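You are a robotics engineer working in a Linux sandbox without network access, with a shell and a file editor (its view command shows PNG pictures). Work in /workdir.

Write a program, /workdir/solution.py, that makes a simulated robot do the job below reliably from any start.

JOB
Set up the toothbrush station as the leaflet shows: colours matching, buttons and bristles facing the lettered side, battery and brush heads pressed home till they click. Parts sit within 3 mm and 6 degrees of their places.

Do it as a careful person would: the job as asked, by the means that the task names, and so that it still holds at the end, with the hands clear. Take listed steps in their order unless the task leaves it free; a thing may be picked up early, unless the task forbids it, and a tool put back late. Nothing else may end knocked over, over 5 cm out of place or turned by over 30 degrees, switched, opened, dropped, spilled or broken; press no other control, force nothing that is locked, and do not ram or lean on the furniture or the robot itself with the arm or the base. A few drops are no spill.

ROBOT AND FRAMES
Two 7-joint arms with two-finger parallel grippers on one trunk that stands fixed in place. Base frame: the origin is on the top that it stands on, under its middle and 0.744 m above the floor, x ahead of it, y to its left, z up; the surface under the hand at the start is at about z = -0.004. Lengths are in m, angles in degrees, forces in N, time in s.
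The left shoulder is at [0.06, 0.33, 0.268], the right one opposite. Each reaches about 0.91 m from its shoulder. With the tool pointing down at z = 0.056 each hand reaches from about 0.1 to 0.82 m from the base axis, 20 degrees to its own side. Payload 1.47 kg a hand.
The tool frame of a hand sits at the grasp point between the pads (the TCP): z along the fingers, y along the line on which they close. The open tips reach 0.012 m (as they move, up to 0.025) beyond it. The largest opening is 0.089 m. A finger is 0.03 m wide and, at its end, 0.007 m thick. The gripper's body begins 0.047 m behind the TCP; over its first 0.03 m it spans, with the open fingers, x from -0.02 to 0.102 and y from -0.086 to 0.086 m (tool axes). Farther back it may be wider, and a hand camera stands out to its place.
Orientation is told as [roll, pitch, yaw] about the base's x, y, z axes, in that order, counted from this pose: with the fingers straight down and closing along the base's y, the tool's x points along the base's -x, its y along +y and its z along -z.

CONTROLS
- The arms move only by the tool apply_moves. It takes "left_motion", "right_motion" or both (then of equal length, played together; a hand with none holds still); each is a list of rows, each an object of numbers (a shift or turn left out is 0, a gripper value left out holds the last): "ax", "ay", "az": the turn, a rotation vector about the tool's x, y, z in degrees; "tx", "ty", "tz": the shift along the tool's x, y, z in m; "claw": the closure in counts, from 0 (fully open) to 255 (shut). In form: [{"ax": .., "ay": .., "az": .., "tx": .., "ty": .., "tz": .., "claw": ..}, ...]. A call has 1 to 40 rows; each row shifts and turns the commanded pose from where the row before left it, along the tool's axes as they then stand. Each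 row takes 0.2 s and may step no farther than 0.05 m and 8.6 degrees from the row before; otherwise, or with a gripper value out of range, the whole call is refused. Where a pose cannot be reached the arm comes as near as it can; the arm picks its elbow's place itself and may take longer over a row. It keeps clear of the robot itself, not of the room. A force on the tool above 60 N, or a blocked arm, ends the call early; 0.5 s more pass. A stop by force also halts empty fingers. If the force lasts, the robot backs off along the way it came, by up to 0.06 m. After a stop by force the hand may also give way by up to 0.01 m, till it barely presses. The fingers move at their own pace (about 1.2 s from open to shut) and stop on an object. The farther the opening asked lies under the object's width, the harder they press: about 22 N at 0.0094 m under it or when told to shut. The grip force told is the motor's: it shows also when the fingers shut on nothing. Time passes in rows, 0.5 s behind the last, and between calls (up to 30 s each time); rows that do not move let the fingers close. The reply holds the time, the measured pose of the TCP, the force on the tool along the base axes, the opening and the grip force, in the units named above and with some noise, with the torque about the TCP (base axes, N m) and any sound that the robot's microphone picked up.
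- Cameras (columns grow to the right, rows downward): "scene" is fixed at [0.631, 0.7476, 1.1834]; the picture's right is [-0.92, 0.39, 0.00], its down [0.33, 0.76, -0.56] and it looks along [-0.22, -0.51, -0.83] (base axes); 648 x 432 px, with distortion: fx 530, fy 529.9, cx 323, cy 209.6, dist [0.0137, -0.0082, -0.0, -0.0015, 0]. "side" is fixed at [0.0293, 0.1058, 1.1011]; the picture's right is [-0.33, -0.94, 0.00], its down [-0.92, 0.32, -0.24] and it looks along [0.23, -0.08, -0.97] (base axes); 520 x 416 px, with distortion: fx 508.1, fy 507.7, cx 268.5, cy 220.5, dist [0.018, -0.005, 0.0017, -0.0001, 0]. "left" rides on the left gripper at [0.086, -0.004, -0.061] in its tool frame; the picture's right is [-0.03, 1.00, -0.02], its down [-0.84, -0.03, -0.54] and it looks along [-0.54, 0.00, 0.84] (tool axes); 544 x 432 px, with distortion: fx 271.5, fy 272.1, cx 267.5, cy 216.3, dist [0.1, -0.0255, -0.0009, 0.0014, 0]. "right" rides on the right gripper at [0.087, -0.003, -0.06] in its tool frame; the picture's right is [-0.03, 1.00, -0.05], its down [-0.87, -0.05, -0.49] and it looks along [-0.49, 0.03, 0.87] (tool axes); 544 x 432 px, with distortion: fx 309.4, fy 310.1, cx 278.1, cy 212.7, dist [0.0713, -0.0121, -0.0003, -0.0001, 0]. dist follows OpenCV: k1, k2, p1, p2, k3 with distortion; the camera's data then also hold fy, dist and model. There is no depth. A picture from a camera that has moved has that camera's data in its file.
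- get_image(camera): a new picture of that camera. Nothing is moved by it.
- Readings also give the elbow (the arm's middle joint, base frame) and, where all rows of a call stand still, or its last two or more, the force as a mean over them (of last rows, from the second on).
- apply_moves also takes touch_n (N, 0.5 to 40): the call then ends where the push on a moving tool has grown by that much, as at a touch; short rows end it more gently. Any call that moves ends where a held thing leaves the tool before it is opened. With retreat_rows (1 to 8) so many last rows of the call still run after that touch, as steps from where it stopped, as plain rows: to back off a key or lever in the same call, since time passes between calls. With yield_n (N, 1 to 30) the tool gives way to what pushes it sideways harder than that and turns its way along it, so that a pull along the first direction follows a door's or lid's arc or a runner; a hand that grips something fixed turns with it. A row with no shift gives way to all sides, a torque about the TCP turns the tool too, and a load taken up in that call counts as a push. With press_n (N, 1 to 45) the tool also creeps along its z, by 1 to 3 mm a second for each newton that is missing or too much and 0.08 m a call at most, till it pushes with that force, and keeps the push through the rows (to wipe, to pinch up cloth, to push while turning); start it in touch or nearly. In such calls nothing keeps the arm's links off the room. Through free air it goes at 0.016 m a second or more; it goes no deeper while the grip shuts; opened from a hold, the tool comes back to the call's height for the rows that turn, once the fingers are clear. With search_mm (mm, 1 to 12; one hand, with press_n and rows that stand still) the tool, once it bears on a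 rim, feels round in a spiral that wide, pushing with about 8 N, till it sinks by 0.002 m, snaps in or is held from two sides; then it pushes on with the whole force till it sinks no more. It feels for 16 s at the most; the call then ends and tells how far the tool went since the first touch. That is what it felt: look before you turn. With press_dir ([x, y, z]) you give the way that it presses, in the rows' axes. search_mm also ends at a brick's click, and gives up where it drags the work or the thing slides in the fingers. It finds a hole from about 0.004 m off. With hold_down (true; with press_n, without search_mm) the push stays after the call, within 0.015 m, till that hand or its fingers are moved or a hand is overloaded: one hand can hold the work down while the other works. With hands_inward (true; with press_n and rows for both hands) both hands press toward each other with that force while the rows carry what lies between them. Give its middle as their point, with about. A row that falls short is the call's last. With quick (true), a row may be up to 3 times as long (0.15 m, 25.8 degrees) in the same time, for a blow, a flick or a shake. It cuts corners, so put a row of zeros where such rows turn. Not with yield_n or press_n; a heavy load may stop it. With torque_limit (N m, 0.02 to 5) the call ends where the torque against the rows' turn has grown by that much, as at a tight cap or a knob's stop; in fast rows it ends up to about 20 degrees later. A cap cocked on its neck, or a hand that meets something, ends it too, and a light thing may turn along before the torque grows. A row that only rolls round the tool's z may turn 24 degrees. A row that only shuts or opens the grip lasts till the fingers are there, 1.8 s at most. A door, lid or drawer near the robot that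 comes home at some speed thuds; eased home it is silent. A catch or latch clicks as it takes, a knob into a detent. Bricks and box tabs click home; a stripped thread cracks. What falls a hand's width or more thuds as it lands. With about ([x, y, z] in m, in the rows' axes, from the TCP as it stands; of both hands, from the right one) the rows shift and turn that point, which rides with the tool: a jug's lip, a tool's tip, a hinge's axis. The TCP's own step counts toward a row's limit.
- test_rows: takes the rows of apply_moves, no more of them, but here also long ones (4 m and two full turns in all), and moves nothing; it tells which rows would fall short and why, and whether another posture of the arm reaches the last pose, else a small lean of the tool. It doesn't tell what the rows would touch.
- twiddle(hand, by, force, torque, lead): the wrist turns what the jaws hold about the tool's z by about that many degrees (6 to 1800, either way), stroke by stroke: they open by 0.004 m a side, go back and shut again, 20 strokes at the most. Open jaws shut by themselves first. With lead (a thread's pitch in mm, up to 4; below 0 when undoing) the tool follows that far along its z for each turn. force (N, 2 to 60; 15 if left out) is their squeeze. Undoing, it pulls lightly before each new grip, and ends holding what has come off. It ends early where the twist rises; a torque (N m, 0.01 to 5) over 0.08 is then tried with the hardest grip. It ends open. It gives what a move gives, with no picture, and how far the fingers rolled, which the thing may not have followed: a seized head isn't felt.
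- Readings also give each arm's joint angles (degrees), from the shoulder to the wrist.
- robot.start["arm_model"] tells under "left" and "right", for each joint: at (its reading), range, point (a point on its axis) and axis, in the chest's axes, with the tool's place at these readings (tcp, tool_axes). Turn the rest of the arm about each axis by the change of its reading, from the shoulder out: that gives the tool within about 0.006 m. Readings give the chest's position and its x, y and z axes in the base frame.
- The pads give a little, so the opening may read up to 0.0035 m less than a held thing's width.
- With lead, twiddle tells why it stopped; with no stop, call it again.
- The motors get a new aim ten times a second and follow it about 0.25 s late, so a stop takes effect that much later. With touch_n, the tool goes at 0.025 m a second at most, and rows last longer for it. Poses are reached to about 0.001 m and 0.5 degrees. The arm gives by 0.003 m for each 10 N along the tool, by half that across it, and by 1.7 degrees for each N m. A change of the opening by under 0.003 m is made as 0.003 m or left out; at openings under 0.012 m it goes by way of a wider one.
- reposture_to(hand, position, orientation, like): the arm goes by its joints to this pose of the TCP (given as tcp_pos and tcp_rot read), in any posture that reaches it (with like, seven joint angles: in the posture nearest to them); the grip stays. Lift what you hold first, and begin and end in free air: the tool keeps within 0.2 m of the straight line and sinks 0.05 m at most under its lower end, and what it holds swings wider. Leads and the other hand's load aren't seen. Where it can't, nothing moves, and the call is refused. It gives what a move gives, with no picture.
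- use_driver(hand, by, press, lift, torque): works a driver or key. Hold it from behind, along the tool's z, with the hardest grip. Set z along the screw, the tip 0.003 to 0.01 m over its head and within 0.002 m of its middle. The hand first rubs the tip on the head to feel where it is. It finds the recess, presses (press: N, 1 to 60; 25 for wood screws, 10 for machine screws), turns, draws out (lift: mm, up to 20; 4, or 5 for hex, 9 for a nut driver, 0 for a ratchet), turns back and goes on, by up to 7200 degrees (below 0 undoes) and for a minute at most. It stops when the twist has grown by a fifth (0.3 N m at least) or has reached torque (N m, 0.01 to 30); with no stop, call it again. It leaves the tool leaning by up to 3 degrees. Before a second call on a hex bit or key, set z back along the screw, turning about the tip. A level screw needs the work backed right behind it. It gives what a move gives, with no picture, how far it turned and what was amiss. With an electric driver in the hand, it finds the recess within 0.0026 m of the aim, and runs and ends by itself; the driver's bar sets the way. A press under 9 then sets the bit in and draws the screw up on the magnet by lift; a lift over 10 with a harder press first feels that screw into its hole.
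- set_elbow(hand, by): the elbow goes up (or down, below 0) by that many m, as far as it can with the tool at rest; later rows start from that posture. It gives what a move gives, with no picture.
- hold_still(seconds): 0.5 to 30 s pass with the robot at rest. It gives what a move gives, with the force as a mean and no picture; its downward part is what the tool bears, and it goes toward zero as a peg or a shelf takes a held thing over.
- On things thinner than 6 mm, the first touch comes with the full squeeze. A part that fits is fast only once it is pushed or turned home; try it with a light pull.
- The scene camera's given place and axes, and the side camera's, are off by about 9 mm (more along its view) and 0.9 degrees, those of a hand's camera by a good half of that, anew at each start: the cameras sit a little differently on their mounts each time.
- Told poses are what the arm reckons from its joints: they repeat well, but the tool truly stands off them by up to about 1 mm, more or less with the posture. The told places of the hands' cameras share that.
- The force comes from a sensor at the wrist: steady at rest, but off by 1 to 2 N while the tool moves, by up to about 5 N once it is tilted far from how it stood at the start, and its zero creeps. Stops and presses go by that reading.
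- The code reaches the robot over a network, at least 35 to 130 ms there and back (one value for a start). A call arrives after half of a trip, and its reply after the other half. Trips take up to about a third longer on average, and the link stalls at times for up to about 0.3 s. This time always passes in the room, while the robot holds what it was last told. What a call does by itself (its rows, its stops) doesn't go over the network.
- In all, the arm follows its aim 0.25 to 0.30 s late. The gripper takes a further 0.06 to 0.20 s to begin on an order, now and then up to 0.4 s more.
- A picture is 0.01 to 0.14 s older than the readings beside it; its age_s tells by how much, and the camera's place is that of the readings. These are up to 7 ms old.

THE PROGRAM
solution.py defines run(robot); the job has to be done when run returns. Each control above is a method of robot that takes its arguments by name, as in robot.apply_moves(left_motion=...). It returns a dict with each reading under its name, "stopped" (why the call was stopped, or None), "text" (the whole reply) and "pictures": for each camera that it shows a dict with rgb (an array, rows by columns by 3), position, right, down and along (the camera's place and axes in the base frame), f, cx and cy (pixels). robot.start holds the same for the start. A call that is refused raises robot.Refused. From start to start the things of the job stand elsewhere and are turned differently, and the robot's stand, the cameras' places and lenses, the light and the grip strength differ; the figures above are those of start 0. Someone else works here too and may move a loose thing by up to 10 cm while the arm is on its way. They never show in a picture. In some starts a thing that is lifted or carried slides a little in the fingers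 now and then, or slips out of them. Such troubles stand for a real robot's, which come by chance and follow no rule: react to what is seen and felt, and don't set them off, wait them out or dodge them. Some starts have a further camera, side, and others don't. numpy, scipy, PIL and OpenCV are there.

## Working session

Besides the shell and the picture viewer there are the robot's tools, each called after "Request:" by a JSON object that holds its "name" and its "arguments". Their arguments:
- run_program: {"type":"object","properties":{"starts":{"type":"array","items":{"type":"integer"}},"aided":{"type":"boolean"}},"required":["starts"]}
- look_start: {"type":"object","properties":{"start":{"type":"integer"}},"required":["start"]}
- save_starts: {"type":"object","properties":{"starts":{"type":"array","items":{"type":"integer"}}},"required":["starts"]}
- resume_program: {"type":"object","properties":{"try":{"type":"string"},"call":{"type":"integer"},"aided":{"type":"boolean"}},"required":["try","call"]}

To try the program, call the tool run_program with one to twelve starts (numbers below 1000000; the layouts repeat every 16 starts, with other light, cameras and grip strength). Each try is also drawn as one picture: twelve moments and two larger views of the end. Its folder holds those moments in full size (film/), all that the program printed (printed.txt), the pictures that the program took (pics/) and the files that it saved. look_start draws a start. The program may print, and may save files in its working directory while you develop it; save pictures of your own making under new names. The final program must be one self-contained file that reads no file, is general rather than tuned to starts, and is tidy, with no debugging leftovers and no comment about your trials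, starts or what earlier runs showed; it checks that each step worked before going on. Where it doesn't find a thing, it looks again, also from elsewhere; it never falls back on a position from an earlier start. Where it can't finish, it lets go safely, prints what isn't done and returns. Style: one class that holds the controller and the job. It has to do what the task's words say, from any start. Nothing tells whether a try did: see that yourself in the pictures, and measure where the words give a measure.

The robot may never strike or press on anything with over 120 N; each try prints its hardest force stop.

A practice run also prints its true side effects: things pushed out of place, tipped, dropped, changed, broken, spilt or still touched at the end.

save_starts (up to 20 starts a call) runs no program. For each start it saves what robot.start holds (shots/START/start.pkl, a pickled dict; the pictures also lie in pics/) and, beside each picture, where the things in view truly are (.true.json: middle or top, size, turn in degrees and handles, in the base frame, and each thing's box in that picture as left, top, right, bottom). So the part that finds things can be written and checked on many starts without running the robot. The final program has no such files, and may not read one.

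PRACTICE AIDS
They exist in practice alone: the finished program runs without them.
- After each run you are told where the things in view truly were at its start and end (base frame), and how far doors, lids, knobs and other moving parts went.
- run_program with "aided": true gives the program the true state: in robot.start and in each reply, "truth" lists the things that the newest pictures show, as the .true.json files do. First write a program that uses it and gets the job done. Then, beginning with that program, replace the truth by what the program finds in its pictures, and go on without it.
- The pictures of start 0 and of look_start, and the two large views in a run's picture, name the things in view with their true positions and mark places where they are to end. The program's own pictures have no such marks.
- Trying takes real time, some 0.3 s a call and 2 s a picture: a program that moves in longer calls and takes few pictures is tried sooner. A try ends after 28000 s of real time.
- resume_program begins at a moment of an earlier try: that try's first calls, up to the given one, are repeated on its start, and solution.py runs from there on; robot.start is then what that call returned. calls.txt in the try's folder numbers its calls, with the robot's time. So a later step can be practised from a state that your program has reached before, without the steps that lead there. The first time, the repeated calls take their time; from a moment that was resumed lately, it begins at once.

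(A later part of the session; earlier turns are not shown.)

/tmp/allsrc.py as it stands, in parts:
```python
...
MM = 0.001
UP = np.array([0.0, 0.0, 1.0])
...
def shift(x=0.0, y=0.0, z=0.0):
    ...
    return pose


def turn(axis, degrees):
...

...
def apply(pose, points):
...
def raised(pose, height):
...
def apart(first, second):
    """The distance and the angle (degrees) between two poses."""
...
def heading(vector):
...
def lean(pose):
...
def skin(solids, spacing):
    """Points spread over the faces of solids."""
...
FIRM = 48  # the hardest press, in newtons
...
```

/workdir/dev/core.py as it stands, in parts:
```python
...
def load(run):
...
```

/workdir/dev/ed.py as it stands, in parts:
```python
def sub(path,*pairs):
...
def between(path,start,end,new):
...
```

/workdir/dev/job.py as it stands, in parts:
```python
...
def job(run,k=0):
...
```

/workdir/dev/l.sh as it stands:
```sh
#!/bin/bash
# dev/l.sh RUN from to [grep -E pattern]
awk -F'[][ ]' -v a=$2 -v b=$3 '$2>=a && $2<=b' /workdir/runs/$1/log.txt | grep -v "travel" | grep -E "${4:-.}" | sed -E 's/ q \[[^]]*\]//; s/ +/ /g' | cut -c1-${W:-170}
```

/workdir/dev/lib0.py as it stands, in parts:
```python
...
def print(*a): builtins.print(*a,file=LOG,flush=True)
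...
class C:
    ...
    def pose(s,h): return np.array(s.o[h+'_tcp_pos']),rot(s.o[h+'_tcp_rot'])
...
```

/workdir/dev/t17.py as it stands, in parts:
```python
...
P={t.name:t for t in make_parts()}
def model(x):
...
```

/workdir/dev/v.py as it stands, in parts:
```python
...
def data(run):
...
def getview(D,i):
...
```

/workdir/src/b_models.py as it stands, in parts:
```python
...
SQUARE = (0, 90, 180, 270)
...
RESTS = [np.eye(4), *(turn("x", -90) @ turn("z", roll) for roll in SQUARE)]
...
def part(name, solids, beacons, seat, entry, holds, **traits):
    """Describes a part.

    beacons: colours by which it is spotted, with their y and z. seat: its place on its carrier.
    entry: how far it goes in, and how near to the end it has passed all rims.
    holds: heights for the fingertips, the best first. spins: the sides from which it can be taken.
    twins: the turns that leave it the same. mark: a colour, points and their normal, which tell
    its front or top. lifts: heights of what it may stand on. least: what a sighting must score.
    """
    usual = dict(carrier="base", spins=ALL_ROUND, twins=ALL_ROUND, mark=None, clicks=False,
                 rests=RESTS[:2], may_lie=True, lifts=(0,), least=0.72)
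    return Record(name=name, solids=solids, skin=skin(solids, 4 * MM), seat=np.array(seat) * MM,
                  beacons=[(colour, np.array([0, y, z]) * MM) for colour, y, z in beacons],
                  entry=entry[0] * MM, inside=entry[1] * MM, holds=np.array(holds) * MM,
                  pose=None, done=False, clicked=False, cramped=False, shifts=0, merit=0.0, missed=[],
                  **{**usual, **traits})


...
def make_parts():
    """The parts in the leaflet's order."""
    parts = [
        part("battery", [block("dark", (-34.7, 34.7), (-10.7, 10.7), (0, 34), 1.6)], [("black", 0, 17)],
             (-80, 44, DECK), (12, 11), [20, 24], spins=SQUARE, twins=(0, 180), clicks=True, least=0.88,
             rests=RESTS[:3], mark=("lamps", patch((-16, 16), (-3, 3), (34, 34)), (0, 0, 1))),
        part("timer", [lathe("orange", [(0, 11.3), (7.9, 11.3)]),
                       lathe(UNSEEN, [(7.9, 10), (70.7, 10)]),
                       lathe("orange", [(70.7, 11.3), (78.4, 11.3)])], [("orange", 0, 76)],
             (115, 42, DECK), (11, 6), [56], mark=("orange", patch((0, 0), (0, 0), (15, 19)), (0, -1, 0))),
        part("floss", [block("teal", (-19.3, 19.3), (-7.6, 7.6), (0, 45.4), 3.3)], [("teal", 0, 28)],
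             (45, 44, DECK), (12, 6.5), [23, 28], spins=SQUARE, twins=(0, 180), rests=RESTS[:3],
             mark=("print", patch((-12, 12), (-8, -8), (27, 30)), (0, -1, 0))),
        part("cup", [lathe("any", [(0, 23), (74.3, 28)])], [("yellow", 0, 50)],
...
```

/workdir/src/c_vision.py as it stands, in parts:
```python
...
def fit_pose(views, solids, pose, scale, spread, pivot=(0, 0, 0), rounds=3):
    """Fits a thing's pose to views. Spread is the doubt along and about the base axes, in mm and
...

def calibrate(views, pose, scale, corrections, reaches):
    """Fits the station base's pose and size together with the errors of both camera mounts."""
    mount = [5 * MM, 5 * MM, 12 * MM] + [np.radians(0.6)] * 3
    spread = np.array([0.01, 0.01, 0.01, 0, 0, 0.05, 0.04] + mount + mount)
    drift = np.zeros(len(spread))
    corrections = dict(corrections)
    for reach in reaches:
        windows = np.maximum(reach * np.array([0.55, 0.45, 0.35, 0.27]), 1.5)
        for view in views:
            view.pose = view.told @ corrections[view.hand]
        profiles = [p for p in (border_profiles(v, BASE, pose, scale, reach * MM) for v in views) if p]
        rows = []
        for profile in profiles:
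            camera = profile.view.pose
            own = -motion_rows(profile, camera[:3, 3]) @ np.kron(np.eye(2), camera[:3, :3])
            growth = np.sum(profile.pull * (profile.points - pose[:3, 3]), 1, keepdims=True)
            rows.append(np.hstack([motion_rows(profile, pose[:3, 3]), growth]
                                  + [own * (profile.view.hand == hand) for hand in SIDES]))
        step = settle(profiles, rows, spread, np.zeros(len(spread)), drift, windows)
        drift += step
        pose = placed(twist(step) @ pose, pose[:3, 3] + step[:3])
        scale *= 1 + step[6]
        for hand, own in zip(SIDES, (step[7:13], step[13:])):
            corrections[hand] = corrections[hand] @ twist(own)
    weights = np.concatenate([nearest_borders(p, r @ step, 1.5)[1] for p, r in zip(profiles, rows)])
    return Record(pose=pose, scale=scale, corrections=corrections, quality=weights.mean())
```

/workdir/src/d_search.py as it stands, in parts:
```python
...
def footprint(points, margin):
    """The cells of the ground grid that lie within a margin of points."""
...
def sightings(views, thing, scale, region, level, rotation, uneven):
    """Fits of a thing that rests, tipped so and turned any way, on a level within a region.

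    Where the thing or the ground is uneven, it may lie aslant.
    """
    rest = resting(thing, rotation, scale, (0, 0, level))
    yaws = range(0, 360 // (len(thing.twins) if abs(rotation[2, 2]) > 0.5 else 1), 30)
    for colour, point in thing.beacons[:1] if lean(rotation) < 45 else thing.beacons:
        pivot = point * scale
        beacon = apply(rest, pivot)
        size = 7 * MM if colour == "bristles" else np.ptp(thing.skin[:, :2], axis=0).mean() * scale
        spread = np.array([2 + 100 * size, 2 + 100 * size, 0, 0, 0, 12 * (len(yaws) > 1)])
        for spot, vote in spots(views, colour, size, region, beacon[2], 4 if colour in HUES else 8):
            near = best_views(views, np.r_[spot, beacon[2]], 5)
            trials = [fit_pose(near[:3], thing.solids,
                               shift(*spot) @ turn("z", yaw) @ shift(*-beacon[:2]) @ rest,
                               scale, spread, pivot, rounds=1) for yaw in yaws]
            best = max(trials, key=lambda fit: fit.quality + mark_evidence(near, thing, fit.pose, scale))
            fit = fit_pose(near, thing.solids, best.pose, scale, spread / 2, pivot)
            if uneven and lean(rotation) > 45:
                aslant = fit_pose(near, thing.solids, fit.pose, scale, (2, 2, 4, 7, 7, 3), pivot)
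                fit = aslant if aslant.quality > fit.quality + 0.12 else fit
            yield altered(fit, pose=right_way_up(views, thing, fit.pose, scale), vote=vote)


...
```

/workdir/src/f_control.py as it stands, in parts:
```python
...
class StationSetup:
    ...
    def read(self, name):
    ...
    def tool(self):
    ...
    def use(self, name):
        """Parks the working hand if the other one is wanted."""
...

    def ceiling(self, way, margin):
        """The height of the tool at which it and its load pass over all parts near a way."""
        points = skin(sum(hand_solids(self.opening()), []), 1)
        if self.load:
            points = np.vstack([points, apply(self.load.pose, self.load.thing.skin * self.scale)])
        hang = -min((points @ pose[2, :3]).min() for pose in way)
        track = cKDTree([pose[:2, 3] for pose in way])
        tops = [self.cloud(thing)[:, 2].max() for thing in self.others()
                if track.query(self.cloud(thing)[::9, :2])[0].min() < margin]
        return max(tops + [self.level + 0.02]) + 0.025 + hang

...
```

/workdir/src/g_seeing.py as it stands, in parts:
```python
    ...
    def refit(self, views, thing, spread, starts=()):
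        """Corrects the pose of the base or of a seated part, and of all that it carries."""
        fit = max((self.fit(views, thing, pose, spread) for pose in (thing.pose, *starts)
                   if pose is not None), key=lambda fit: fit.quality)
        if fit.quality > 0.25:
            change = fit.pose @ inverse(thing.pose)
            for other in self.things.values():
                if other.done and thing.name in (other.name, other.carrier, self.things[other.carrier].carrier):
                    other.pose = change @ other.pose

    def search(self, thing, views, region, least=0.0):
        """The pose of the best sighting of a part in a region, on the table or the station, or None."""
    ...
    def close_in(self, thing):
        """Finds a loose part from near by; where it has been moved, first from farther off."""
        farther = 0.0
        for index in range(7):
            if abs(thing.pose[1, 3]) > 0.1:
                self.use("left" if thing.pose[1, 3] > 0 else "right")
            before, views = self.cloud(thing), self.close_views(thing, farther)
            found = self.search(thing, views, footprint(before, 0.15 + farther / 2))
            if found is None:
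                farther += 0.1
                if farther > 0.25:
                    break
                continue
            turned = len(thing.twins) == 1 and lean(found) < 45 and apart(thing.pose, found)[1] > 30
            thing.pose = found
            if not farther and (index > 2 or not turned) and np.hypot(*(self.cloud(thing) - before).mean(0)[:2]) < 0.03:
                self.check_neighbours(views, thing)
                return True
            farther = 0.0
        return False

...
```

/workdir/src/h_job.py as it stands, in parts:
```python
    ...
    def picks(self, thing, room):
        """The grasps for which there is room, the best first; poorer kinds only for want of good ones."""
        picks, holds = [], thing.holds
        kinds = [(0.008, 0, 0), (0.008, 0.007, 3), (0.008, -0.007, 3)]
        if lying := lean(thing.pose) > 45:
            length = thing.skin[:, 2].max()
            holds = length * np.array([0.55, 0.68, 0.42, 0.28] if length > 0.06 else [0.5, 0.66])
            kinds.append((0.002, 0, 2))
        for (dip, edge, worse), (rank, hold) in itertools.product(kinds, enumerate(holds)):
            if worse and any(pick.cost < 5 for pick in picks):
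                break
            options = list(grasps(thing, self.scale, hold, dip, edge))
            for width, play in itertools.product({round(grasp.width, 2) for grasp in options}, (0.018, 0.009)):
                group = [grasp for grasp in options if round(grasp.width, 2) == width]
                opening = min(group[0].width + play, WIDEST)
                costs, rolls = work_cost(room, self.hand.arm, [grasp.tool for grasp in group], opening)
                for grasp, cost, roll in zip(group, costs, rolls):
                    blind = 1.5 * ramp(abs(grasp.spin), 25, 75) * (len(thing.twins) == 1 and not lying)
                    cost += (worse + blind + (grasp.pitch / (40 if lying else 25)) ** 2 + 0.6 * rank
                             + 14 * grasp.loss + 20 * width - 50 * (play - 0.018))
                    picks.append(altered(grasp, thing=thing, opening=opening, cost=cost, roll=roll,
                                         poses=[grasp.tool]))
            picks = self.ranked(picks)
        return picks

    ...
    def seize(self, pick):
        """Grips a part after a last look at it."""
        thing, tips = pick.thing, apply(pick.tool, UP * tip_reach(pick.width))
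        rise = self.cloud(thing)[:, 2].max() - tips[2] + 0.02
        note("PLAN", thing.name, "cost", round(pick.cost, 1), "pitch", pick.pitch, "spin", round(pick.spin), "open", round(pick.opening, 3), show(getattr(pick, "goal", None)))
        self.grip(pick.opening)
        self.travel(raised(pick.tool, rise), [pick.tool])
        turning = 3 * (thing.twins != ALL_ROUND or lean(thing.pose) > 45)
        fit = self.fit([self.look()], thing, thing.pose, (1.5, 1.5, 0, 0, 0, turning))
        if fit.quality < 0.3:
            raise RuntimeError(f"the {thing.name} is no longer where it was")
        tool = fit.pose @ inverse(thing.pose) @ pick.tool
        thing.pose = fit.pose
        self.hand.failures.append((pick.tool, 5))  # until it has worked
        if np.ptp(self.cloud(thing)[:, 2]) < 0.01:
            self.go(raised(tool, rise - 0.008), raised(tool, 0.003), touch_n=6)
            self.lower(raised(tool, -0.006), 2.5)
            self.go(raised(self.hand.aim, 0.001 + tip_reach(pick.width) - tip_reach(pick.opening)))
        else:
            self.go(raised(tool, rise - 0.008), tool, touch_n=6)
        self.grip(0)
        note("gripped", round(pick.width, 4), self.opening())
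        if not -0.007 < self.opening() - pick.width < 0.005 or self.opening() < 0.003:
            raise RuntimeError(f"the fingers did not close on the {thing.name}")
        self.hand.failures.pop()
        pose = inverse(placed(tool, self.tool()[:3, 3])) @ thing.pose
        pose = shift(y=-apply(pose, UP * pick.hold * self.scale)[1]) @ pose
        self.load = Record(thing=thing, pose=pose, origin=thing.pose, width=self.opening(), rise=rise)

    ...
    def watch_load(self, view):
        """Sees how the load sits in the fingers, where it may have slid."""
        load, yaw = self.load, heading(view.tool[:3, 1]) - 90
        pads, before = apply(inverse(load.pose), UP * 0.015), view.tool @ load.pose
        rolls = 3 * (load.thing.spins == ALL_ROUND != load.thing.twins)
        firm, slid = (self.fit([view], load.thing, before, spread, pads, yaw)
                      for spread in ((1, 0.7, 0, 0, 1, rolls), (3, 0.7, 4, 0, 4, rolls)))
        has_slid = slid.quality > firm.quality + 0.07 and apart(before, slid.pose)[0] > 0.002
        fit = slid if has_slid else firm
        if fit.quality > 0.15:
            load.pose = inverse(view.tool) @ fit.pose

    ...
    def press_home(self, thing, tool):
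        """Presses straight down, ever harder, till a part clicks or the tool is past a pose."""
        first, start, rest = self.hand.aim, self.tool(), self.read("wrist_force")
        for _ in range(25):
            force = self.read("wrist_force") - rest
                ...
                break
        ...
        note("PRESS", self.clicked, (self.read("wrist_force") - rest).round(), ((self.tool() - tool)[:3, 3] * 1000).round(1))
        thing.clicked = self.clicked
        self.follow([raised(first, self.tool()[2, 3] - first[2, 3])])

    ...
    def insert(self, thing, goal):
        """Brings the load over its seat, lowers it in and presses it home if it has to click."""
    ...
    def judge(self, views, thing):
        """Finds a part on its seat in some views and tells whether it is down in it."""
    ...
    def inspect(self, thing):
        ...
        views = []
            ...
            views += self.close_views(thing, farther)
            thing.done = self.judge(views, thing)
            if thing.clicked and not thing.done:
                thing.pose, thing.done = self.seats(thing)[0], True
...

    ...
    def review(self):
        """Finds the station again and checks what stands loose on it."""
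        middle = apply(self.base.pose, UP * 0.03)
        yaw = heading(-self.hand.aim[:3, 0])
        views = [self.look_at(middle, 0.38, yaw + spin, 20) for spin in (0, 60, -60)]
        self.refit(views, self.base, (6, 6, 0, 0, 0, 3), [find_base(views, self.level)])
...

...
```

```bash
cd /workdir && grep -hE "^\[(37[3-9]) " runs/015_start11/log.txt | cut -c1-260; echo; grep -hE "^\[(62[2-8]) " runs/015_start14/log.txt | cut -c1-260; echo; grep -hE "^\[(589|59[0-4]) " runs/015_start15/log.txt | cut -c1-260; echo;  W=190 dev/l.sh 015_start14 925 985 "truth|fit|PLAN|TROUB|touch_n|gripped"
```

```text
[374 592] PLAN timer cost 4.5 pitch -36 spin 150 open 0.039 [ 0.2313 -0.1638  0.0214] yaw -12.5 lean 0.0
[375 602]     . apply r 1  [0.1923, -0.2297, 0.1768] [0.3, -21.9, -162.5] F [0.4, -0.9, 0.5] w 0.0392 q [ 29 -42   1 159   5  84  11] 
[375 602] travel 0.2 0.179 spin 40
[376 602]    test right hand would fall short: row 9 (row 9: the arm would meet the robot's body; short by 0.027 m and 0.0 degrees; no clear posture reaches the last pose from here; it does with the tool turned by [13.
[377 604]     . apply r 3  [0.1926, -0.2297, 0.2285] [0.2, -21.8, -162.5] F [0.6, -0.7, 0.7] w 0.0392 q [ 29 -44   1 152   5  94  11] 
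[378 606]     . repos r 0  [0.1326, -0.2118, 0.2287] [0.3, -36.1, -120.0] F [0.5, -0.5, 0.8] w 0.0392 q [ 58 -34   2 148   0 102  -1] 
[379 606]    test right hand would fall short: row 3 (row 3: the arm would meet the robot's body; short by 0.027 m and 0.0 degrees; no clear posture reaches the last pose from here; it does with the tool turned by [13.
[379 606] TROUBLE the arm does not reach its goal attempt>step>move_on>take>seize>travel
[379 606] STATE

[622 975]    test left hand would fall short: row 20, 21, 22, 23, 24, 25, 26, 27, 28, 29 (row 20: the arm would meet the other arm; short by 0.004 m and 3.0 degrees; another posture of the arm reaches the last pose)
[623 980]     . apply l 7  [0.2952, -0.0858, 0.5132] [0.1, -6.8, -152.5] F [-0.2, -0.1, -0.9] w 0.0888 q [ 56  16   1  47   7 117  88] 
[624 980] REFUSED reposture_to it found no way there; nothing moved
[625 982]     . repos l 0  [0.1294, -0.0555, 0.5131] [-0.3, -14.8, 98.5] F [0.7, 0.5, -1.5] w 0.0888 q [ 76  12   6  50  -2 133  -1] 
[626 982] REFUSED reposture_to it found no way there; nothing moved
[627 985]     . repos l 0  [0.2796, 0.5202, 0.4296] [0.2, -0.2, -90.0] F [0.5, 0.0, -0.8] w 0.0888 q [-40 -32  -1 113   0  99  49] 
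[628 985] REFUSED reposture_to it found no way there; nothing moved
[628 985] TROUBLE the arm does not reach its goal attempt>step>review>check>inspect>close_views>look_at>travel
[628 985] STATE

[590 1013] PLAN green collar cost 0.6 pitch 0 spin -45 open 0.035 [0.2963 0.0946 0.1366] yaw -14.9 lean 0.0
[591 1015]     . apply r 1  [0.2795, -0.52, 0.3788] [0.0, -0.2, 89.8] F [1.2, 0.3, 0.9] w 0.0352 q [  0 -41 -25 123 -16  95  69] 
[591 1015] travel 0.4 0.379 spin 319
[592 1016]     . apply r 3  [0.279, -0.5198, 0.4288] [0.0, -0.2, 89.9] F [1.5, 0.1, 0.8] w 0.0352 q [  0 -37 -24 112 -14 102  68] 
[593 1022]     . repos r 0  [0.2121, 0.1963, 0.2628] [0.1, -0.1, 45.1] F [1.2, 0.3, 0.8] w 0.0352 q [  71   14    4   94   -1   72 -151] 
[594 1022]    test right hand would fall short: row 1, 2, 3 (row 1: the arm would meet the other arm; short by 0.021 m and 0.0 degrees; another posture of the arm reaches the last pose)
[594 1022] TROUBLE the arm does not reach its goal attempt>step>move_on>take>seize>travel
[594 1022] STATE

[933 1383] PLAN green handle's head cost 13.2 pitch 42 spin 0 open 0.019 [ 0.2133 -0.146 0.1519] yaw 2.6 lean 0.0
[938 1406] . apply r 3 {'touch_n': 6} [0.3328, -0.4338, 0.1199] [-0.1, 42.0, -8.8] F [0.4, 1.0, 0.5] w 0.0195 
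[939 1406] fit 350 green handle's head [161] q 0.80 sh 1.00 d [ 1.2 -0.5 -0. ] [-0. -0. 0.2] [ 0.3177 -0.4314 0.0038] yaw -98.6 lean 0.0
[940 1408] . apply r 2 {'touch_n': 6} [0.3346, -0.4343, 0.0859] [-0.4, 41.9, -9.1] F [0.2, 1.1, 2.1] w 0.0195 {'stopped': "stopped in row 2 (right hand): TOUCH"}
[940 1408] TROUBLE the hand was stopped on its way attempt>step>move_on>take>seize>go
[949 1426] truth parts bin [0.347, -0.582, 0.052] -121.0 0
[955 1430] PLAN green handle's head cost 12.5 pitch 42 spin 0 open 0.019 [ 0.2133 -0.146 0.1519] yaw 2.6 lean 0.0
[960 1454] . apply r 3 {'touch_n': 6} [0.333, -0.4338, 0.12] [0.1, 42.0, -8.0] F [0.6, 1.1, 0.6] w 0.0195 
[961 1454] fit 351 green handle's head [164] q 0.65 sh 1.00 d [ 1.2 -0.4 -0. ] [-0. -0. -0.8] [ 0.3178 -0.4317 0.0038] yaw -99.0 lean 0.0
[962 1456] . apply r 2 {'touch_n': 6} [0.3342, -0.4344, 0.0857] [-0.2, 42.0, -9.3] F [0.4, 1.1, 1.4] w 0.0195 {'stopped': "stopped in row 2 (right hand): TOUCH"}
[962 1456] TROUBLE the hand was stopped on its way attempt>step>move_on>take>seize>go
[977 1476] PLAN green handle's head cost 15.7 pitch -36 spin -180 open 0.019 [ 0.2133 -0.146 0.1519] yaw 2.6 lean 0.0
[981 1492] . apply r 2 {'touch_n': 6} [0.3376, -0.4346, 0.1211] [0.2, -36.1, 171.9] F [0.7, 1.0, 0.6] w 0.0195 
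[982 1492] fit 352 green handle's head [167] q 0.83 sh 1.00 d [0.2 0.8 0. ] [ 0. -0. -0.] [ 0.3167 -0.4304 0.0038] yaw -98.2 lean 0.0
[983 1494] . apply r 2 {'touch_n': 6} [0.3383, -0.4333, 0.0917] [-0.3, -35.9, 171.7] F [0.6, 0.9, 0.6] w 0.0195 
[984 1495] gripped 0.0103 0.0109
```

```bash
cd /workdir && W=190 dev/l.sh 015_start11 612 631 ; W=190 dev/l.sh 015_start11 662 720 "PLAN|GAP|CHECK|truth"; python dev/v.py 015_start11 views 98 100
```

```text
[612 1022] search blue collar [95, 96] 1.25 [0.2762 0.1044 0.0005] yaw 0.0 lean 0.0
[612 1022] fit 168 pink collar [95, 96] q 0.85 sh 2.00 d [ 1.1 1.4 -0. ] [-0. 0. 0.] [0.162 0.0379 0.0013] yaw 0.0 lean 0.0
[612 1022] fit 169 green collar [95, 96] q 0.00 sh 0.00 d [0. 0. 0.] [0. 0. 0.] [0.3106 0.236 0.0005] yaw 0.0 lean 0.0
[612 1022] search blue handle's head [95, 96] 0.88 None
[612 1022] search green handle's head [95, 96] 1.11 None
[614 1022] PLAN blue collar cost 0.7 pitch 0 spin -75 open 0.035 [ 0.4148 -0.0406 0.1482] yaw 2.5 lean 0.0
[615 1030] . apply l 1 [0.2653, 0.1067, 0.083] [0.3, -7.1, -167.3] F [-0.6, -1.1, -0.1] w 0.0353 
[617 1036] . apply l 25 [0.276, 0.1049, 0.0521] [0.3, 0.0, 14.8] F [-0.7, -0.7, 0.2] w 0.0353 
[618 1036] fit 170 blue collar [97] q 0.85 sh 1.00 d [-0.3 -0.1 -0. ] [ 0. -0. -0.] [0.2759 0.1043 0.0005] yaw 0.0 lean 0.0
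[619 1038] . apply l 2 {'touch_n': 6} [0.2763, 0.104, 0.0306] [0.2, -0.1, 14.9] F [-0.6, -0.7, 0.2] w 0.0353 
[620 1040] . apply l 6 {'touch_n': 2.5} [0.276, 0.1043, 0.0243] [0.1, -0.1, 14.9] F [-0.8, -1.1, 0.5] w 0.0353 {'stopped': "stopped in row 6 (left hand): TOUCH"}
[621 1040] . apply l 1 [0.276, 0.1042, 0.0263] [0.1, -0.1, 14.9] F [-0.7, -1.1, 0.2] w 0.0353 
[622 1042] . apply l 1 [0.276, 0.1043, 0.0263] [-0.4, -0.1, 14.9] F [-0.8, -0.7, 0.2] w 0.018 
[622 1042] gripped 0.0175 0.018
[623 1043] . apply l 1 [0.2758, 0.1046, 0.0561] [-0.4, -0.1, 14.9] F [-0.7, -0.8, -0.1] w 0.018 
[625 1046] . apply l 9 [0.4158, -0.0398, 0.2255] [0.1, 0.0, 17.7] F [-0.7, -0.8, -0.3] w 0.018 
[626 1047] . apply l 1 {'touch_n': 6} [0.415, -0.0401, 0.2112] [0.1, 0.0, 17.7] F [-0.4, -0.8, 0.1] w 0.018 
[627 1047] truth blue brush collar [0.416, -0.04, 0.189] 80.0 0
[627 1047] fit 171 blue collar [98] q 0.74 sh 0.55 d [ 0.5 -0.3 -0. ] [ 0.1 -0.3 0. ] [ 0.4154 -0.0403 0.1854] yaw 2.7 lean 0.4
[627 1047] fit 172 blue collar [98] q 0.87 sh 0.60 d [ 3.1 0.4 -2.3] [ 0.8 -3. 0. ] [ 0.418 -0.0397 0.1832] yaw 2.7 lean 3.1
[627 1047] fit 173 blue handle [98] q 0.74 sh 0.97 d [-0.1 0.6 -0. ] [ 0. 0. -0.] [ 0.4146 -0.04 0.0214] yaw -162.6 lean 0.0
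[628 1048] . apply l 1 [0.4136, -0.0396, 0.2139] [0.1, 3.2, 17.7] F [-0.9, -0.6, 0.2] w 0.018 
[629 1048] truth blue brush collar [0.413, -0.04, 0.191] 80.0 3
[629 1048] fit 174 blue collar [99] q 0.88 sh 0.60 d [-0.1 0.1 0. ] [ 0. -0.1 0. ] [ 0.415 -0.0397 0.1857] yaw 2.7 lean 0.1
[629 1048] fit 175 blue collar [99] q 0.90 sh 0.61 d [ 1.1 0.4 -1.2] [ 0.3 -1. 0. ] [ 0.4162 -0.0393 0.1846] yaw 2.7 lean 0.9
[629 1048] fit 176 blue handle [99] q 0.70 sh 0.97 d [ 0. -0.1 -0. ] [-0. 0. -0.] [ 0.4147 -0.0401 0.0214] yaw -162.6 lean 0.0
[630 1049] . apply l 2 [0.4137, -0.0397, 0.2081] [0.0, 3.2, 17.7] F [-0.3, -1.0, 0.1] w 0.018 
[631 1054] . apply l 24 {'touch_n': 4} [0.4144, -0.04, 0.1823] [-0.2, 3.3, 17.7] F [-0.7, -0.7, 0.2] w 0.018 {'stopped': "stopped in row 22 (left hand): TOUCH"}
[631 1054] GAP blue collar (0, 0) 5.9
[668 1126] truth blue brush collar [0.378, 0.12, 0.051] 81.0 1
[677 1139] truth blue brush collar [0.379, 0.119, 0.003] 82.0 0
[683 1144] PLAN blue collar cost 0.6 pitch 0 spin -60 open 0.035 [ 0.4147 -0.0401 0.1482] yaw -12.5 lean 0.0
[696 1166] truth blue brush collar [0.415, -0.04, 0.188] 69.0 1
[698 1167] truth blue brush collar [0.413, -0.041, 0.192] 69.0 3
[700 1173] GAP blue collar (0, 0) 6.2
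[702 1176] GAP blue collar (-1.3, 0) 6.4
[704 1179] GAP blue collar (1.3, 0) 5.6
[706 1181] GAP blue collar (0, -1.2) 6.1
[708 1184] GAP blue collar (0, 1.2) 5.7
[712 1191] GAP blue collar (0, 0) 6.1
[714 1194] GAP blue collar (-1.2, -1.1) 6.1
[716 1197] GAP blue collar (1.2, 1.1) 5.9
[718 1200] GAP blue collar (-1.2, 1.1) 6.1
[720 1203] GAP blue collar (1.2, -1.1) 6.0
```

View /workdir/viz/v.png

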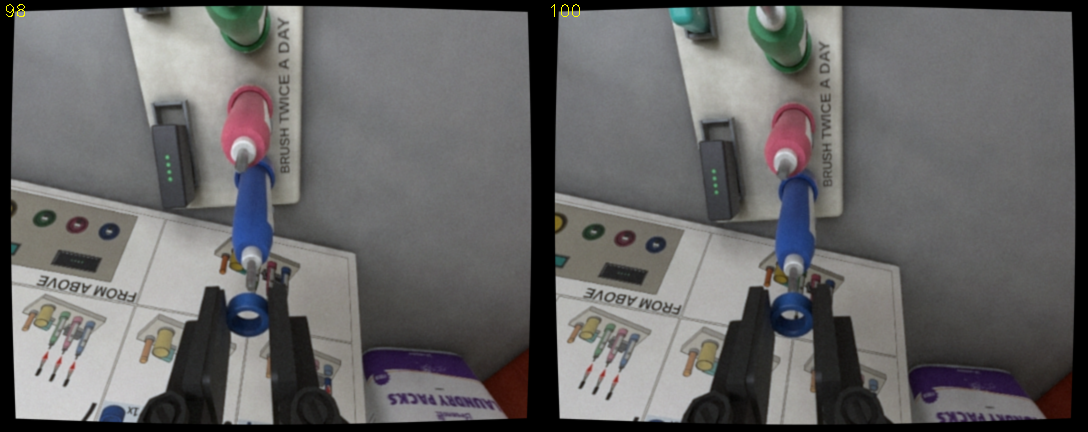

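```bash
cd /workdir/dev && cat > t40.py <<'E'
from t17 import *
import os
n=0
for d in sorted(glob.glob('/workdir/runs/'+sys.argv[1])):
    if not os.path.exists(d+'/data.pkl'): continue
    D=pickle.load(open(d+'/data.pkl','rb'));F=D['fits'];last=None
    for k,(a,b) in enumerate(zip(F,F[1:])):
        if a['name']==b['name'] and a['views']==b['views'] and len(a['views'])==1 and np.allclose(a['before'],b['before']) and a['name']!='base':
            v=D['views'][a['views'][0]];t=P[a['name']];s=a['scale']
            first=last!=(a['name'],a['views'][0]-1);last=(a['name'],a['views'][0])
            if not first: continue
            mid=np.array([0,(t.skin[:,1].max()+t.skin[:,1].min())/2,t.skin[:,2].max()/2])*s
            T=[x for x in v['truth'] or [] if model(x) is not None and model(x).name.split()[-1]==t.name.split()[-1]]
            if not T: continue
            x=min(T,key=lambda x:np.linalg.norm(x['centre']-apply(a['before'],mid)))
            R=turn('z',heading(v['tool'][:3,1])-90)[:3,:3]
            e=[(np.array(x['centre'])-apply(p,mid))@R*1e3 for p in (a['before'],a['pose'],b['pose'])]
            sl=b['quality']>a['quality']+0.07 and apart(a['before'],b['pose'])[0]>0.002;n+=1
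            if sl or np.linalg.norm(e[0])>2.2 or abs((x['tilt']-lean(a['before'])+45)%90-45)>2.5:
                print(d[-11:],k,t.name[-8:],'SLID' if sl else '    ',f"q {a['quality']:.2f} {b['quality']:.2f}",*[np.round(z).astype(int) for z in e],'tilt',x['tilt'],round(lean(a['before'])),round(lean(b['pose'])))
print(n)
E
python t40.py '01*'
```

```text
/010_start0 1 battery      q 0.86 0.87 [-2  0 -4] [-2  0 -4] [-1  1 -1] tilt 0 0 1
/010_start0 5 battery      q 0.77 0.83 [ 3  0 -1] [ 2 -1 -1] [0 0 0] tilt 0 0 0
/010_start0 11 battery      q 0.64 0.59 [2 0 0] [ 2 -1 -1] [-1  0  1] tilt 8 0 4
/010_start0 29 battery      q 0.73 0.62 [ 1  0 -1] [ 2 -1 -1] [-1  0  1] tilt 3 0 0
/010_start0 47 floss SLID q 0.45 0.60 [ 0  0 -2] [ 1  0 -2] [ 0 -1  0] tilt 0 0 0
/010_start0 57 cup      q 0.32 0.29 [ 2  0 -1] [ 2  0 -1] [ 1  0 -1] tilt 0 0 4
/010_start1 64 n collar      q 0.55 0.68 [1 0 0] [1 0 0] [0 0 0] tilt 3 0 3
/010_start3 10 timer SLID q 0.21 0.55 [ 1  0 -2] [ 1  0 -2] [0 0 2] tilt 0 0 0
/010_start3 54 e collar      q 0.54 0.84 [ 1  0 -1] [ 1  0 -1] [1 0 0] tilt 3 0 4
/010_start3 70 k collar      q 0.59 0.61 [-2  0  1] [-2  0  1] [-2  0  1] tilt 1 0 0
/010_start3 92 e's head SLID q 0.30 0.54 [-2  1  0] [-2  0  0] [1 0 2] tilt 4 0 4
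/010_start8 6 timer SLID q 0.31 0.38 [1 0 1] [1 0 1] [-1  0  2] tilt 0 0 0
/010_start8 12 floss SLID q 0.43 0.56 [1 0 0] [1 0 0] [0 0 1] tilt 0 0 0
/010_start8 18 floss      q 0.41 0.50 [-1 -1  3] [-1 -1  3] [-3 -1  3] tilt 0 1 1
/010_start8 24 floss      q 0.49 0.58 [-2  0  3] [-1  1  3] [-1  1  2] tilt 1 0 1
/010_start8 36 floss      q 0.61 0.67 [-2  0  2] [-2  0  2] [-2  0  2] tilt 1 0 0
/012_start0 2 battery      q 0.86 0.86 [-1  0 -4] [-2  0 -4] [-2  0 -4] tilt 1 0 0
/012_start2 4 battery      q 0.74 0.83 [ 1  0 -2] [ 3  0 -2] [ 0  0 -1] tilt 90 90 89
/012_start2 10 battery SLID q 0.30 0.69 [ 4  1 -2] [ 3  1 -2] [ 1  0 -1] tilt 81 90 84
/012_start2 14 battery      q 0.85 0.86 [ 3  0 -2] [ 1  1 -2] [ 2  1 -2] tilt 90 90 91
/012_start2 18 battery      q 0.88 0.88 [ 4  0 -1] [ 2  1 -2] [ 2  1 -2] tilt 90 90 92
/012_start2 22 battery      q 0.52 0.91 [ 7  0 -1] [ 6  0 -1] [ 8  0 -3] tilt 78 90 84
/012_start2 26 battery SLID q 0.61 0.85 [-1  0 -1] [-1  0 -1] [-3  0  2] tilt 90 90 90
/012_start2 30 battery SLID q 0.72 0.90 [ 0 -1 -1] [-1 -1 -1] [-2 -1  1] tilt 90 90 90
/012_start2 34 battery      q 0.72 0.78 [-1  0 -2] [ 0  0 -2] [-2  0  1] tilt 90 90 90
/012_start2 38 battery SLID q 0.71 0.80 [-1  0 -2] [ 0  1 -2] [-2  0  1] tilt 89 90 90
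/012_start2 42 battery SLID q 0.74 0.81 [-1  0 -1] [-1  0 -1] [-3  0  1] tilt 89 90 90
/012_start2 46 battery SLID q 0.66 0.86 [ 0  0 -1] [ 0  0 -1] [-3 -1  2] tilt 90 90 90
/012_start2 50 battery SLID q 0.70 0.87 [ 0  0 -2] [ 0  0 -2] [-3 -1  2] tilt 90 90 90
/012_start2 54 battery SLID q 0.71 0.81 [ 0  0 -1] [ 0  0 -1] [-2 -1  2] tilt 90 90 90
/012_start2 58 battery SLID q 0.73 0.81 [ 0  1 -1] [-1  1 -1] [-3  0  1] tilt 90 90 90
/012_start2 62 battery SLID q 0.72 0.83 [-1  0 -2] [ 0  0 -2] [-3 -1  1] tilt 90 90 90
/012_start2 70 battery SLID q 0.74 0.83 [ 0  0 -1] [ 0  0 -1] [-2 -1  1] tilt 90 90 90
/012_start3 7 battery      q 0.78 0.79 [ 2  0 -2] [ 1  0 -2] [ 1  0 -1] tilt 0 0 1
/012_start3 27 floss SLID q 0.55 0.65 [ 1  1 -2] [ 1  0 -2] [-1  0  1] tilt 1 0 1
/012_start3 49 e handle      q 0.26 0.26 [ -4   2 -31] [ -3   0 -31] [ -2   0 -32] tilt 3 0 0
/012_start8 21 battery SLID q 0.82 0.99 [-1  1  1] [-1  1  1] [1 1 2] tilt 0 0 5
/012_start8 28 battery SLID q 0.61 0.75 [ 1  0 -1] [ 1  1 -1] [-1  0  0] tilt 0 0 1
/012_start8 60 floss      q 0.22 0.24 [ 1  0 -9] [ 1  0 -9] [-1  0 -9] tilt 0 0 2
013_start10 2 battery SLID q 0.60 0.76 [ 1  0 -2] [ 1  0 -2] [-1 -1  0] tilt 90 90 90
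013_start14 5 battery SLID q 0.75 0.91 [1 0 1] [-1  0  1] [ 2  0 -1] tilt 90 90 93
013_start15 6 battery      q 0.94 0.95 [-2  0 -1] [-2  0 -1] [-2  0  0] tilt 0 0 0
013_start15 10 battery SLID q 0.79 0.92 [ 1  0 -2] [ 0 -1 -2] [-1  0  0] tilt 0 0 1
013_start15 31 floss SLID q 0.45 0.69 [ 2  1 -2] [ 2  1 -2] [0 2 1] tilt 0 0 2
013_start15 45 cup SLID q 0.70 0.78 [ 0  0 -1] [ 0  1 -1] [-1  1 -1] tilt 0 0 1
013_start15 131 k collar SLID q 0.81 0.96 [ 1  1 -3] [ 1  0 -3] [-2  1  0] tilt 0 0 2
/013_start4 5 battery      q 0.95 0.96 [ 0 -1 -3] [-1 -1 -4] [-1 -1 -3] tilt 0 0 2
/013_start4 27 floss SLID q 0.52 0.59 [-2  0  1] [-2  0  1] [0 0 1] tilt 0 0 2
/013_start7 118 k collar SLID q 0.63 0.95 [ 0  1 -4] [ 3  1 -4] [-1  1  1] tilt 0 0 3
/013_start9 10 battery SLID q 0.31 0.61 [12  0 -1] [11 -2 -1] [ 5  0 -3] tilt 0 0 1
/013_start9 206 n collar SLID q 0.48 0.75 [ 1  0 -1] [ 1  0 -1] [-2  0  2] tilt 179 0 6
015_start10 8 battery SLID q 0.75 0.87 [0 0 0] [-1  1  0] [-2  1  1] tilt 90 90 90
015_start10 12 battery      q 0.79 0.79 [-1  0  0] [0 1 0] [0 1 0] tilt 4 0 3
015_start10 45 floss      q 0.29 0.28 [ 1  0 -4] [ 1  1 -4] [ 1  1 -2] tilt 2 0 0
015_start11 28 battery      q 0.98 0.98 [ 0  0 -4] [ 0  0 -4] [ 0  0 -4] tilt 1 0 1
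015_start11 33 battery SLID q 0.29 0.56 [17  0  0] [17 -1  0] [22 -1  4] tilt 1 0 5
015_start11 84 floss SLID q 0.24 0.37 [ 0  1 -1] [-1  1 -1] [-1  1  0] tilt 0 0 4
015_start11 171 e collar SLID q 0.74 0.87 [1 0 0] [1 0 0] [-2  0  2] tilt 0 0 3
015_start11 187 e collar SLID q 0.68 0.86 [ 0  0 -1] [ 1  0 -1] [-2  1  2] tilt 1 0 3
015_start13 4 battery SLID q 0.62 0.86 [ 2  0 -1] [ 1  1 -1] [-1  0  2] tilt 90 90 90
015_start13 10 battery      q 0.97 0.99 [-2  0 -3] [-1  0 -3] [0 0 0] tilt 2 0 2
015_start13 41 floss SLID q 0.70 0.81 [ 1  0 -1] [ 1  0 -1] [0 0 1] tilt 0 0 1
015_start13 121 e collar SLID q 0.53 0.61 [ 0  0 -1] [ 0  0 -1] [-1  0  1] tilt 1 0 2
015_start13 139 n collar SLID q 0.51 0.59 [ 1 -1  0] [ 0 -1  0] [-2 -1  1] tilt 0 0 3
015_start14 9 battery SLID q 0.79 0.91 [0 1 0] [0 1 0] [ 2  0 -2] tilt 90 90 93
015_start14 51 cup      q 0.82 0.86 [-2  0  3] [-3  1  3] [-3  1  3] tilt 1 0 1
015_start15 14 battery SLID q 0.61 0.86 [2 1 0] [1 1 0] [-2  0  2] tilt 90 90 90
015_start15 20 battery SLID q 0.58 0.79 [1 0 0] [0 0 0] [-2  0  3] tilt 90 90 90
015_start15 54 floss SLID q 0.43 0.70 [0 1 0] [1 1 0] [-1  1  3] tilt 0 0 1
015_start15 68 cup SLID q 0.69 0.83 [0 2 0] [0 2 0] [-2  1  4] tilt 0 0 2
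015_start15 157 k collar SLID q 0.79 0.91 [ 1  0 -1] [ 2 -1 -1] [-1  0  2] tilt 0 0 2
015_start15 177 e's head      q 0.80 0.85 [2 0 1] [3 0 1] [2 0 3] tilt 0 0 0
015_start15 198 e's head      q 0.77 0.81 [2 0 1] [2 0 1] [1 0 2] tilt 0 0 0
015_start15 218 e's head      q 0.78 0.78 [2 0 1] [3 0 1] [3 0 2] tilt 0 0 1
/015_start2 30 battery      q 0.94 0.96 [ 0  0 -3] [-1  0 -3] [ 0  0 -2] tilt 0 0 1
/015_start2 72 cup SLID q 0.77 0.86 [ 0  0 -1] [-1  0 -1] [-1  0  1] tilt 0 0 1
/015_start3 87 k handle SLID q 0.39 0.47 [  0   1 -27] [ -1   1 -27] [ -1   0 -25] tilt 179 0 6
/015_start6 40 floss SLID q 0.18 0.58 [ 2  0 -5] [ 2 -1 -5] [0 0 0] tilt 1 0 1
/015_start6 46 floss      q 0.36 0.36 [ 0  0 -6] [ 0  0 -6] [-2  1 -8] tilt 2 0 3
/015_start6 137 k collar SLID q 0.80 0.89 [ 1  0 -1] [ 1  0 -1] [-1  0  1] tilt 1 0 3
327
```

```bash
cd /workdir && cat > /tmp/e1.py <<'E'
import sys; sys.path.insert(0,'/workdir/dev')
from ed import *
sub('src/d_search.py','''            fit = fit_pose(near, thing.solids, best.pose, scale, spread / 2, pivot)
            if uneven and lean(rotation) > 45:
                aslant = fit_pose(near, thing.solids, fit.pose, scale, (2, 2, 4, 7, 7, 3), pivot)
                fit = aslant if aslant.quality > fit.quality + 0.12 else fit
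''','''            starts = [best.pose @ shift(x=slide * MM) for slide in thing.slides]
            fit = best_fit(fit_pose(near, thing.solids, start, scale, spread / 2, pivot) for start in starts)
            if uneven and (lean(rotation) > 45 or thing.spins == SQUARE):
                aslant = best_fit(fit_pose(near, thing.solids, start, scale, (2, 2, 4, 7, 7, 3), pivot)
                                  for start in (fit.pose, raised(fit.pose, 0.006)))
                fit = aslant if aslant.quality > fit.quality + 0.12 else fit
''')
sub('src/c_vision.py','''def calibrate(views''','''def best_fit(fits):
    return max(fits, key=lambda fit: fit.quality)


def calibrate(views''')
sub('src/g_seeing.py','''        fit = max((self.fit(views, thing, pose, spread) for pose in (thing.pose, *starts)
                   if pose is not None), key=lambda fit: fit.quality)
''','''        fit = best_fit(self.fit(views, thing, pose, spread) for pose in (thing.pose, *starts) if pose is not None)
''')
sub('src/b_models.py','''lifts=(0,), least=0.72)''','''lifts=(0,), least=0.72, slides=(0,))''',
'''least: what a sighting must score.
''','''least: what a sighting must score.
    slides: shifts along its x from which it is fitted, where its outline may mislead.
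''',
'''             rests=RESTS[:3], mark=("lamps"''','''             rests=RESTS[:3], slides=(0, -8, 8, -16, 16),
             mark=("lamps"''')
between('src/h_job.py','''        firm, slid = (self.fit([view], load.thing''','''        if fit.quality > 0.15:''','''        fit, *others = (self.fit([view], load.thing, before, (along, 0.7, down, 0, tilt, rolls), pads, yaw)
                        for along, down, tilt in ((1, 0, 0), (0, 4, 4), (6, 0, 0)))
        for other in others:
            if other.quality > fit.quality + 0.13 and apart(before, other.pose)[0] > 0.0025:
                fit = other
''')
sub('src/h_job.py','''(0.008, 0.007, 3), (0.008, -0.007, 3)]''','''(0.008, 0.007, 3), (0.008, -0.007, 3), (0.008, 0.012, 7), (0.008, -0.012, 7)]''',
'''        self.hand.failures.append((pick.tool, 5))  # until it has worked
''','''        thing.cramped |= pick.cost > 10
        self.hand.failures.append((pick.tool, 5))  # until it has worked
''',
'''        self.hand.failures.pop()
''','''        self.hand.failures.pop()
        thing.cramped = False
''',
'''        thing.clicked = self.clicked
''','''        is_home = not self.load and force[2] > FIRM and abs(self.tool()[2, 3] - tool[2, 3]) < 0.002
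        thing.clicked = self.clicked or is_home
''',
'''            thing.done = self.judge(views, thing)
''','''            thing.done = self.judge(views, thing) and thing.clicked == thing.clicks
''',
'''        middle = apply(self.base.pose, UP * 0.03)
''','''        middle = apply(self.base.pose, UP * 0.03)
        self.use_nearer(middle)
''')
sub('src/g_seeing.py','''            if abs(thing.pose[1, 3]) > 0.1:
                self.use("left" if thing.pose[1, 3] > 0 else "right")
''','''            self.use_nearer(thing.pose[:3, 3])
''')
sub('src/f_control.py','''    def ceiling(self''','''    def use_nearer(self, point):
        if abs(point[1]) > 0.08:
            self.use("left" if point[1] > 0 else "right")

    def ceiling(self''')
E
python /tmp/e1.py; cat > dev/t41.py <<'E'
# redo logged close searches of a part and compare with the truth
from job import *
import os,re
core.note=lambda *a:None
name=sys.argv[2];n=0;t0=time.time()
for d in sorted(glob.glob('/workdir/runs/'+sys.argv[1])):
    if not os.path.exists(d+'/data.pkl'): continue
    run=os.path.basename(d);J,D=job(run,-1);J.ready=True;t=J.things[name];out=[]
    for m in re.finditer(r'search '+name+r' \[(\d+), (\d+)\] ([\d.]+) (.*)',open(d+'/log.txt').read()):
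        ids=[int(m[1]),int(m[2])];T=[x for i in ids for x in D['views'][i]['truth'] if model(x) is P[name]]
        if not T: continue
        x=T[-1];c=np.array(x['centre']);p=J.search(t,[getview(D,i) for i in ids],footprint(c[None],0.17));n+=1
        old=np.array(re.findall(r'-?\d+\.\d*',m[4])[:2],float)
        out.append(f"{ids[0]}:"+('None' if p is None else f"{np.linalg.norm(apply(p,UP*t.skin[:,2].max()/2*J.scale)-c)*1e3:.0f}mm/{t.merit:.2f}({m[3]})"))
    print(run,*out,flush=True)
print(n,time.time()-t0)
E
cd dev; python t41.py '01[35]*' battery; cat > t42.py <<'E'
from job import *
J,D=job('015_start11',-1);J.ready=True;t=J.things['battery'];J.base.pose=D['fits'][39]['pose']
for ids in ((41,42),(43,44),(45,46)):
    J.search(t,[getview(D,i) for i in ids],footprint(np.array([[.41,-.11,0]]),0.17))
E
python t42.py
```

```text
013_start10 20:2mm/1.19(1.17) 24:2mm/1.23(1.23) 28:2mm/1.37(1.37)
013_start11 20:1mm/1.43(1.43) 24:1mm/1.30(1.3) 28:1mm/1.37(1.37)
013_start14 20:2mm/1.24(1.24) 24:2mm/1.33(1.33) 28:1mm/1.32(1.14)
013_start15 20:2mm/1.06(1.05) 24:2mm/1.22(1.22) 28:2mm/1.09(1.07)
013_start2 20:1mm/0.98(0.97) 22:1mm/1.01(1.0) 24:1mm/1.00(1.0) 26:1mm/1.03(1.01) 28:1mm/1.01(1.01) 30:1mm/0.98(0.98) 32:2mm/1.00(0.98) 34:1mm/0.99(0.98) 36:2mm/1.00(1.0) 38:1mm/1.02(1.01) 40:2mm/0.96(0.96) 42:1mm/1.02(0.99) 44:1mm/1.02(1.02) 46:1mm/0.99(0.99) 48:1mm/0.99(0.99) 50:1mm/1.00(1.0) 52:1mm/1.00(0.99) 54:1mm/1.02(1.02) 56:1mm/1.01(1.01)
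013_start3 20:1mm/1.37(1.37) 24:1mm/1.28(1.28)
013_start4 20:1mm/1.11(1.11) 24:1mm/1.42(1.21)
013_start5 20:1mm/1.33(1.33) 24:1mm/1.40(1.4)
013_start7 20:1mm/1.36(1.36) 24:1mm/1.24(1.24)
013_start9 20:1mm/1.04(1.04) 24:1mm/1.37(1.08)
015_start10 30:1mm/1.17(1.16) 34:1mm/1.19(1.19) 38:1mm/1.30(1.3) 41:1mm/1.27(1.27) 43:1mm/1.33(1.33) 47:1mm/1.28(1.27)
015_start11 28:1mm/1.39(1.39) 32:1mm/1.28(1.27) 36:2mm/1.35(1.05)
015_start13 20:1mm/1.30(1.3) 24:1mm/1.25(1.25) 28:1mm/1.42(1.42)
015_start14 22:2mm/1.26(1.26) 26:1mm/1.35(1.35) 30:1mm/1.36(1.35)
015_start15 26:3mm/0.97(0.95) 30:2mm/1.12(1.12) 34:2mm/0.91(0.91) 38:1mm/1.26(1.26)
015_start2 26:1mm/0.96(0.95) 29:1mm/1.02(1.02) 31:1mm/1.01(0.96) 35:1mm/1.27(1.26) 39:2mm/1.35(1.34)
015_start3 24:0mm/1.45(1.45) 28:1mm/1.47(1.47)
015_start6 24:1mm/1.12(1.12) 27:1mm/1.02(1.02) 32:None 34:1mm/1.18(1.18) 36:1mm/1.09(1.08) 40:2mm/1.30(1.02) 42:2mm/1.14(1.14) 44:2mm/1.15(1.15)
75 324.3273215293884
search battery [41, 42] 1.27 [ 0.4249 -0.1051  0.0288] yaw 16.5 lean 12.0
search battery [43, 44] 1.1 [ 0.4237 -0.1056  0.0252] yaw 11.6 lean 7.4
search battery [45, 46] 1.36 [ 0.4242 -0.1051  0.0278] yaw 17.8 lean 14.0
```

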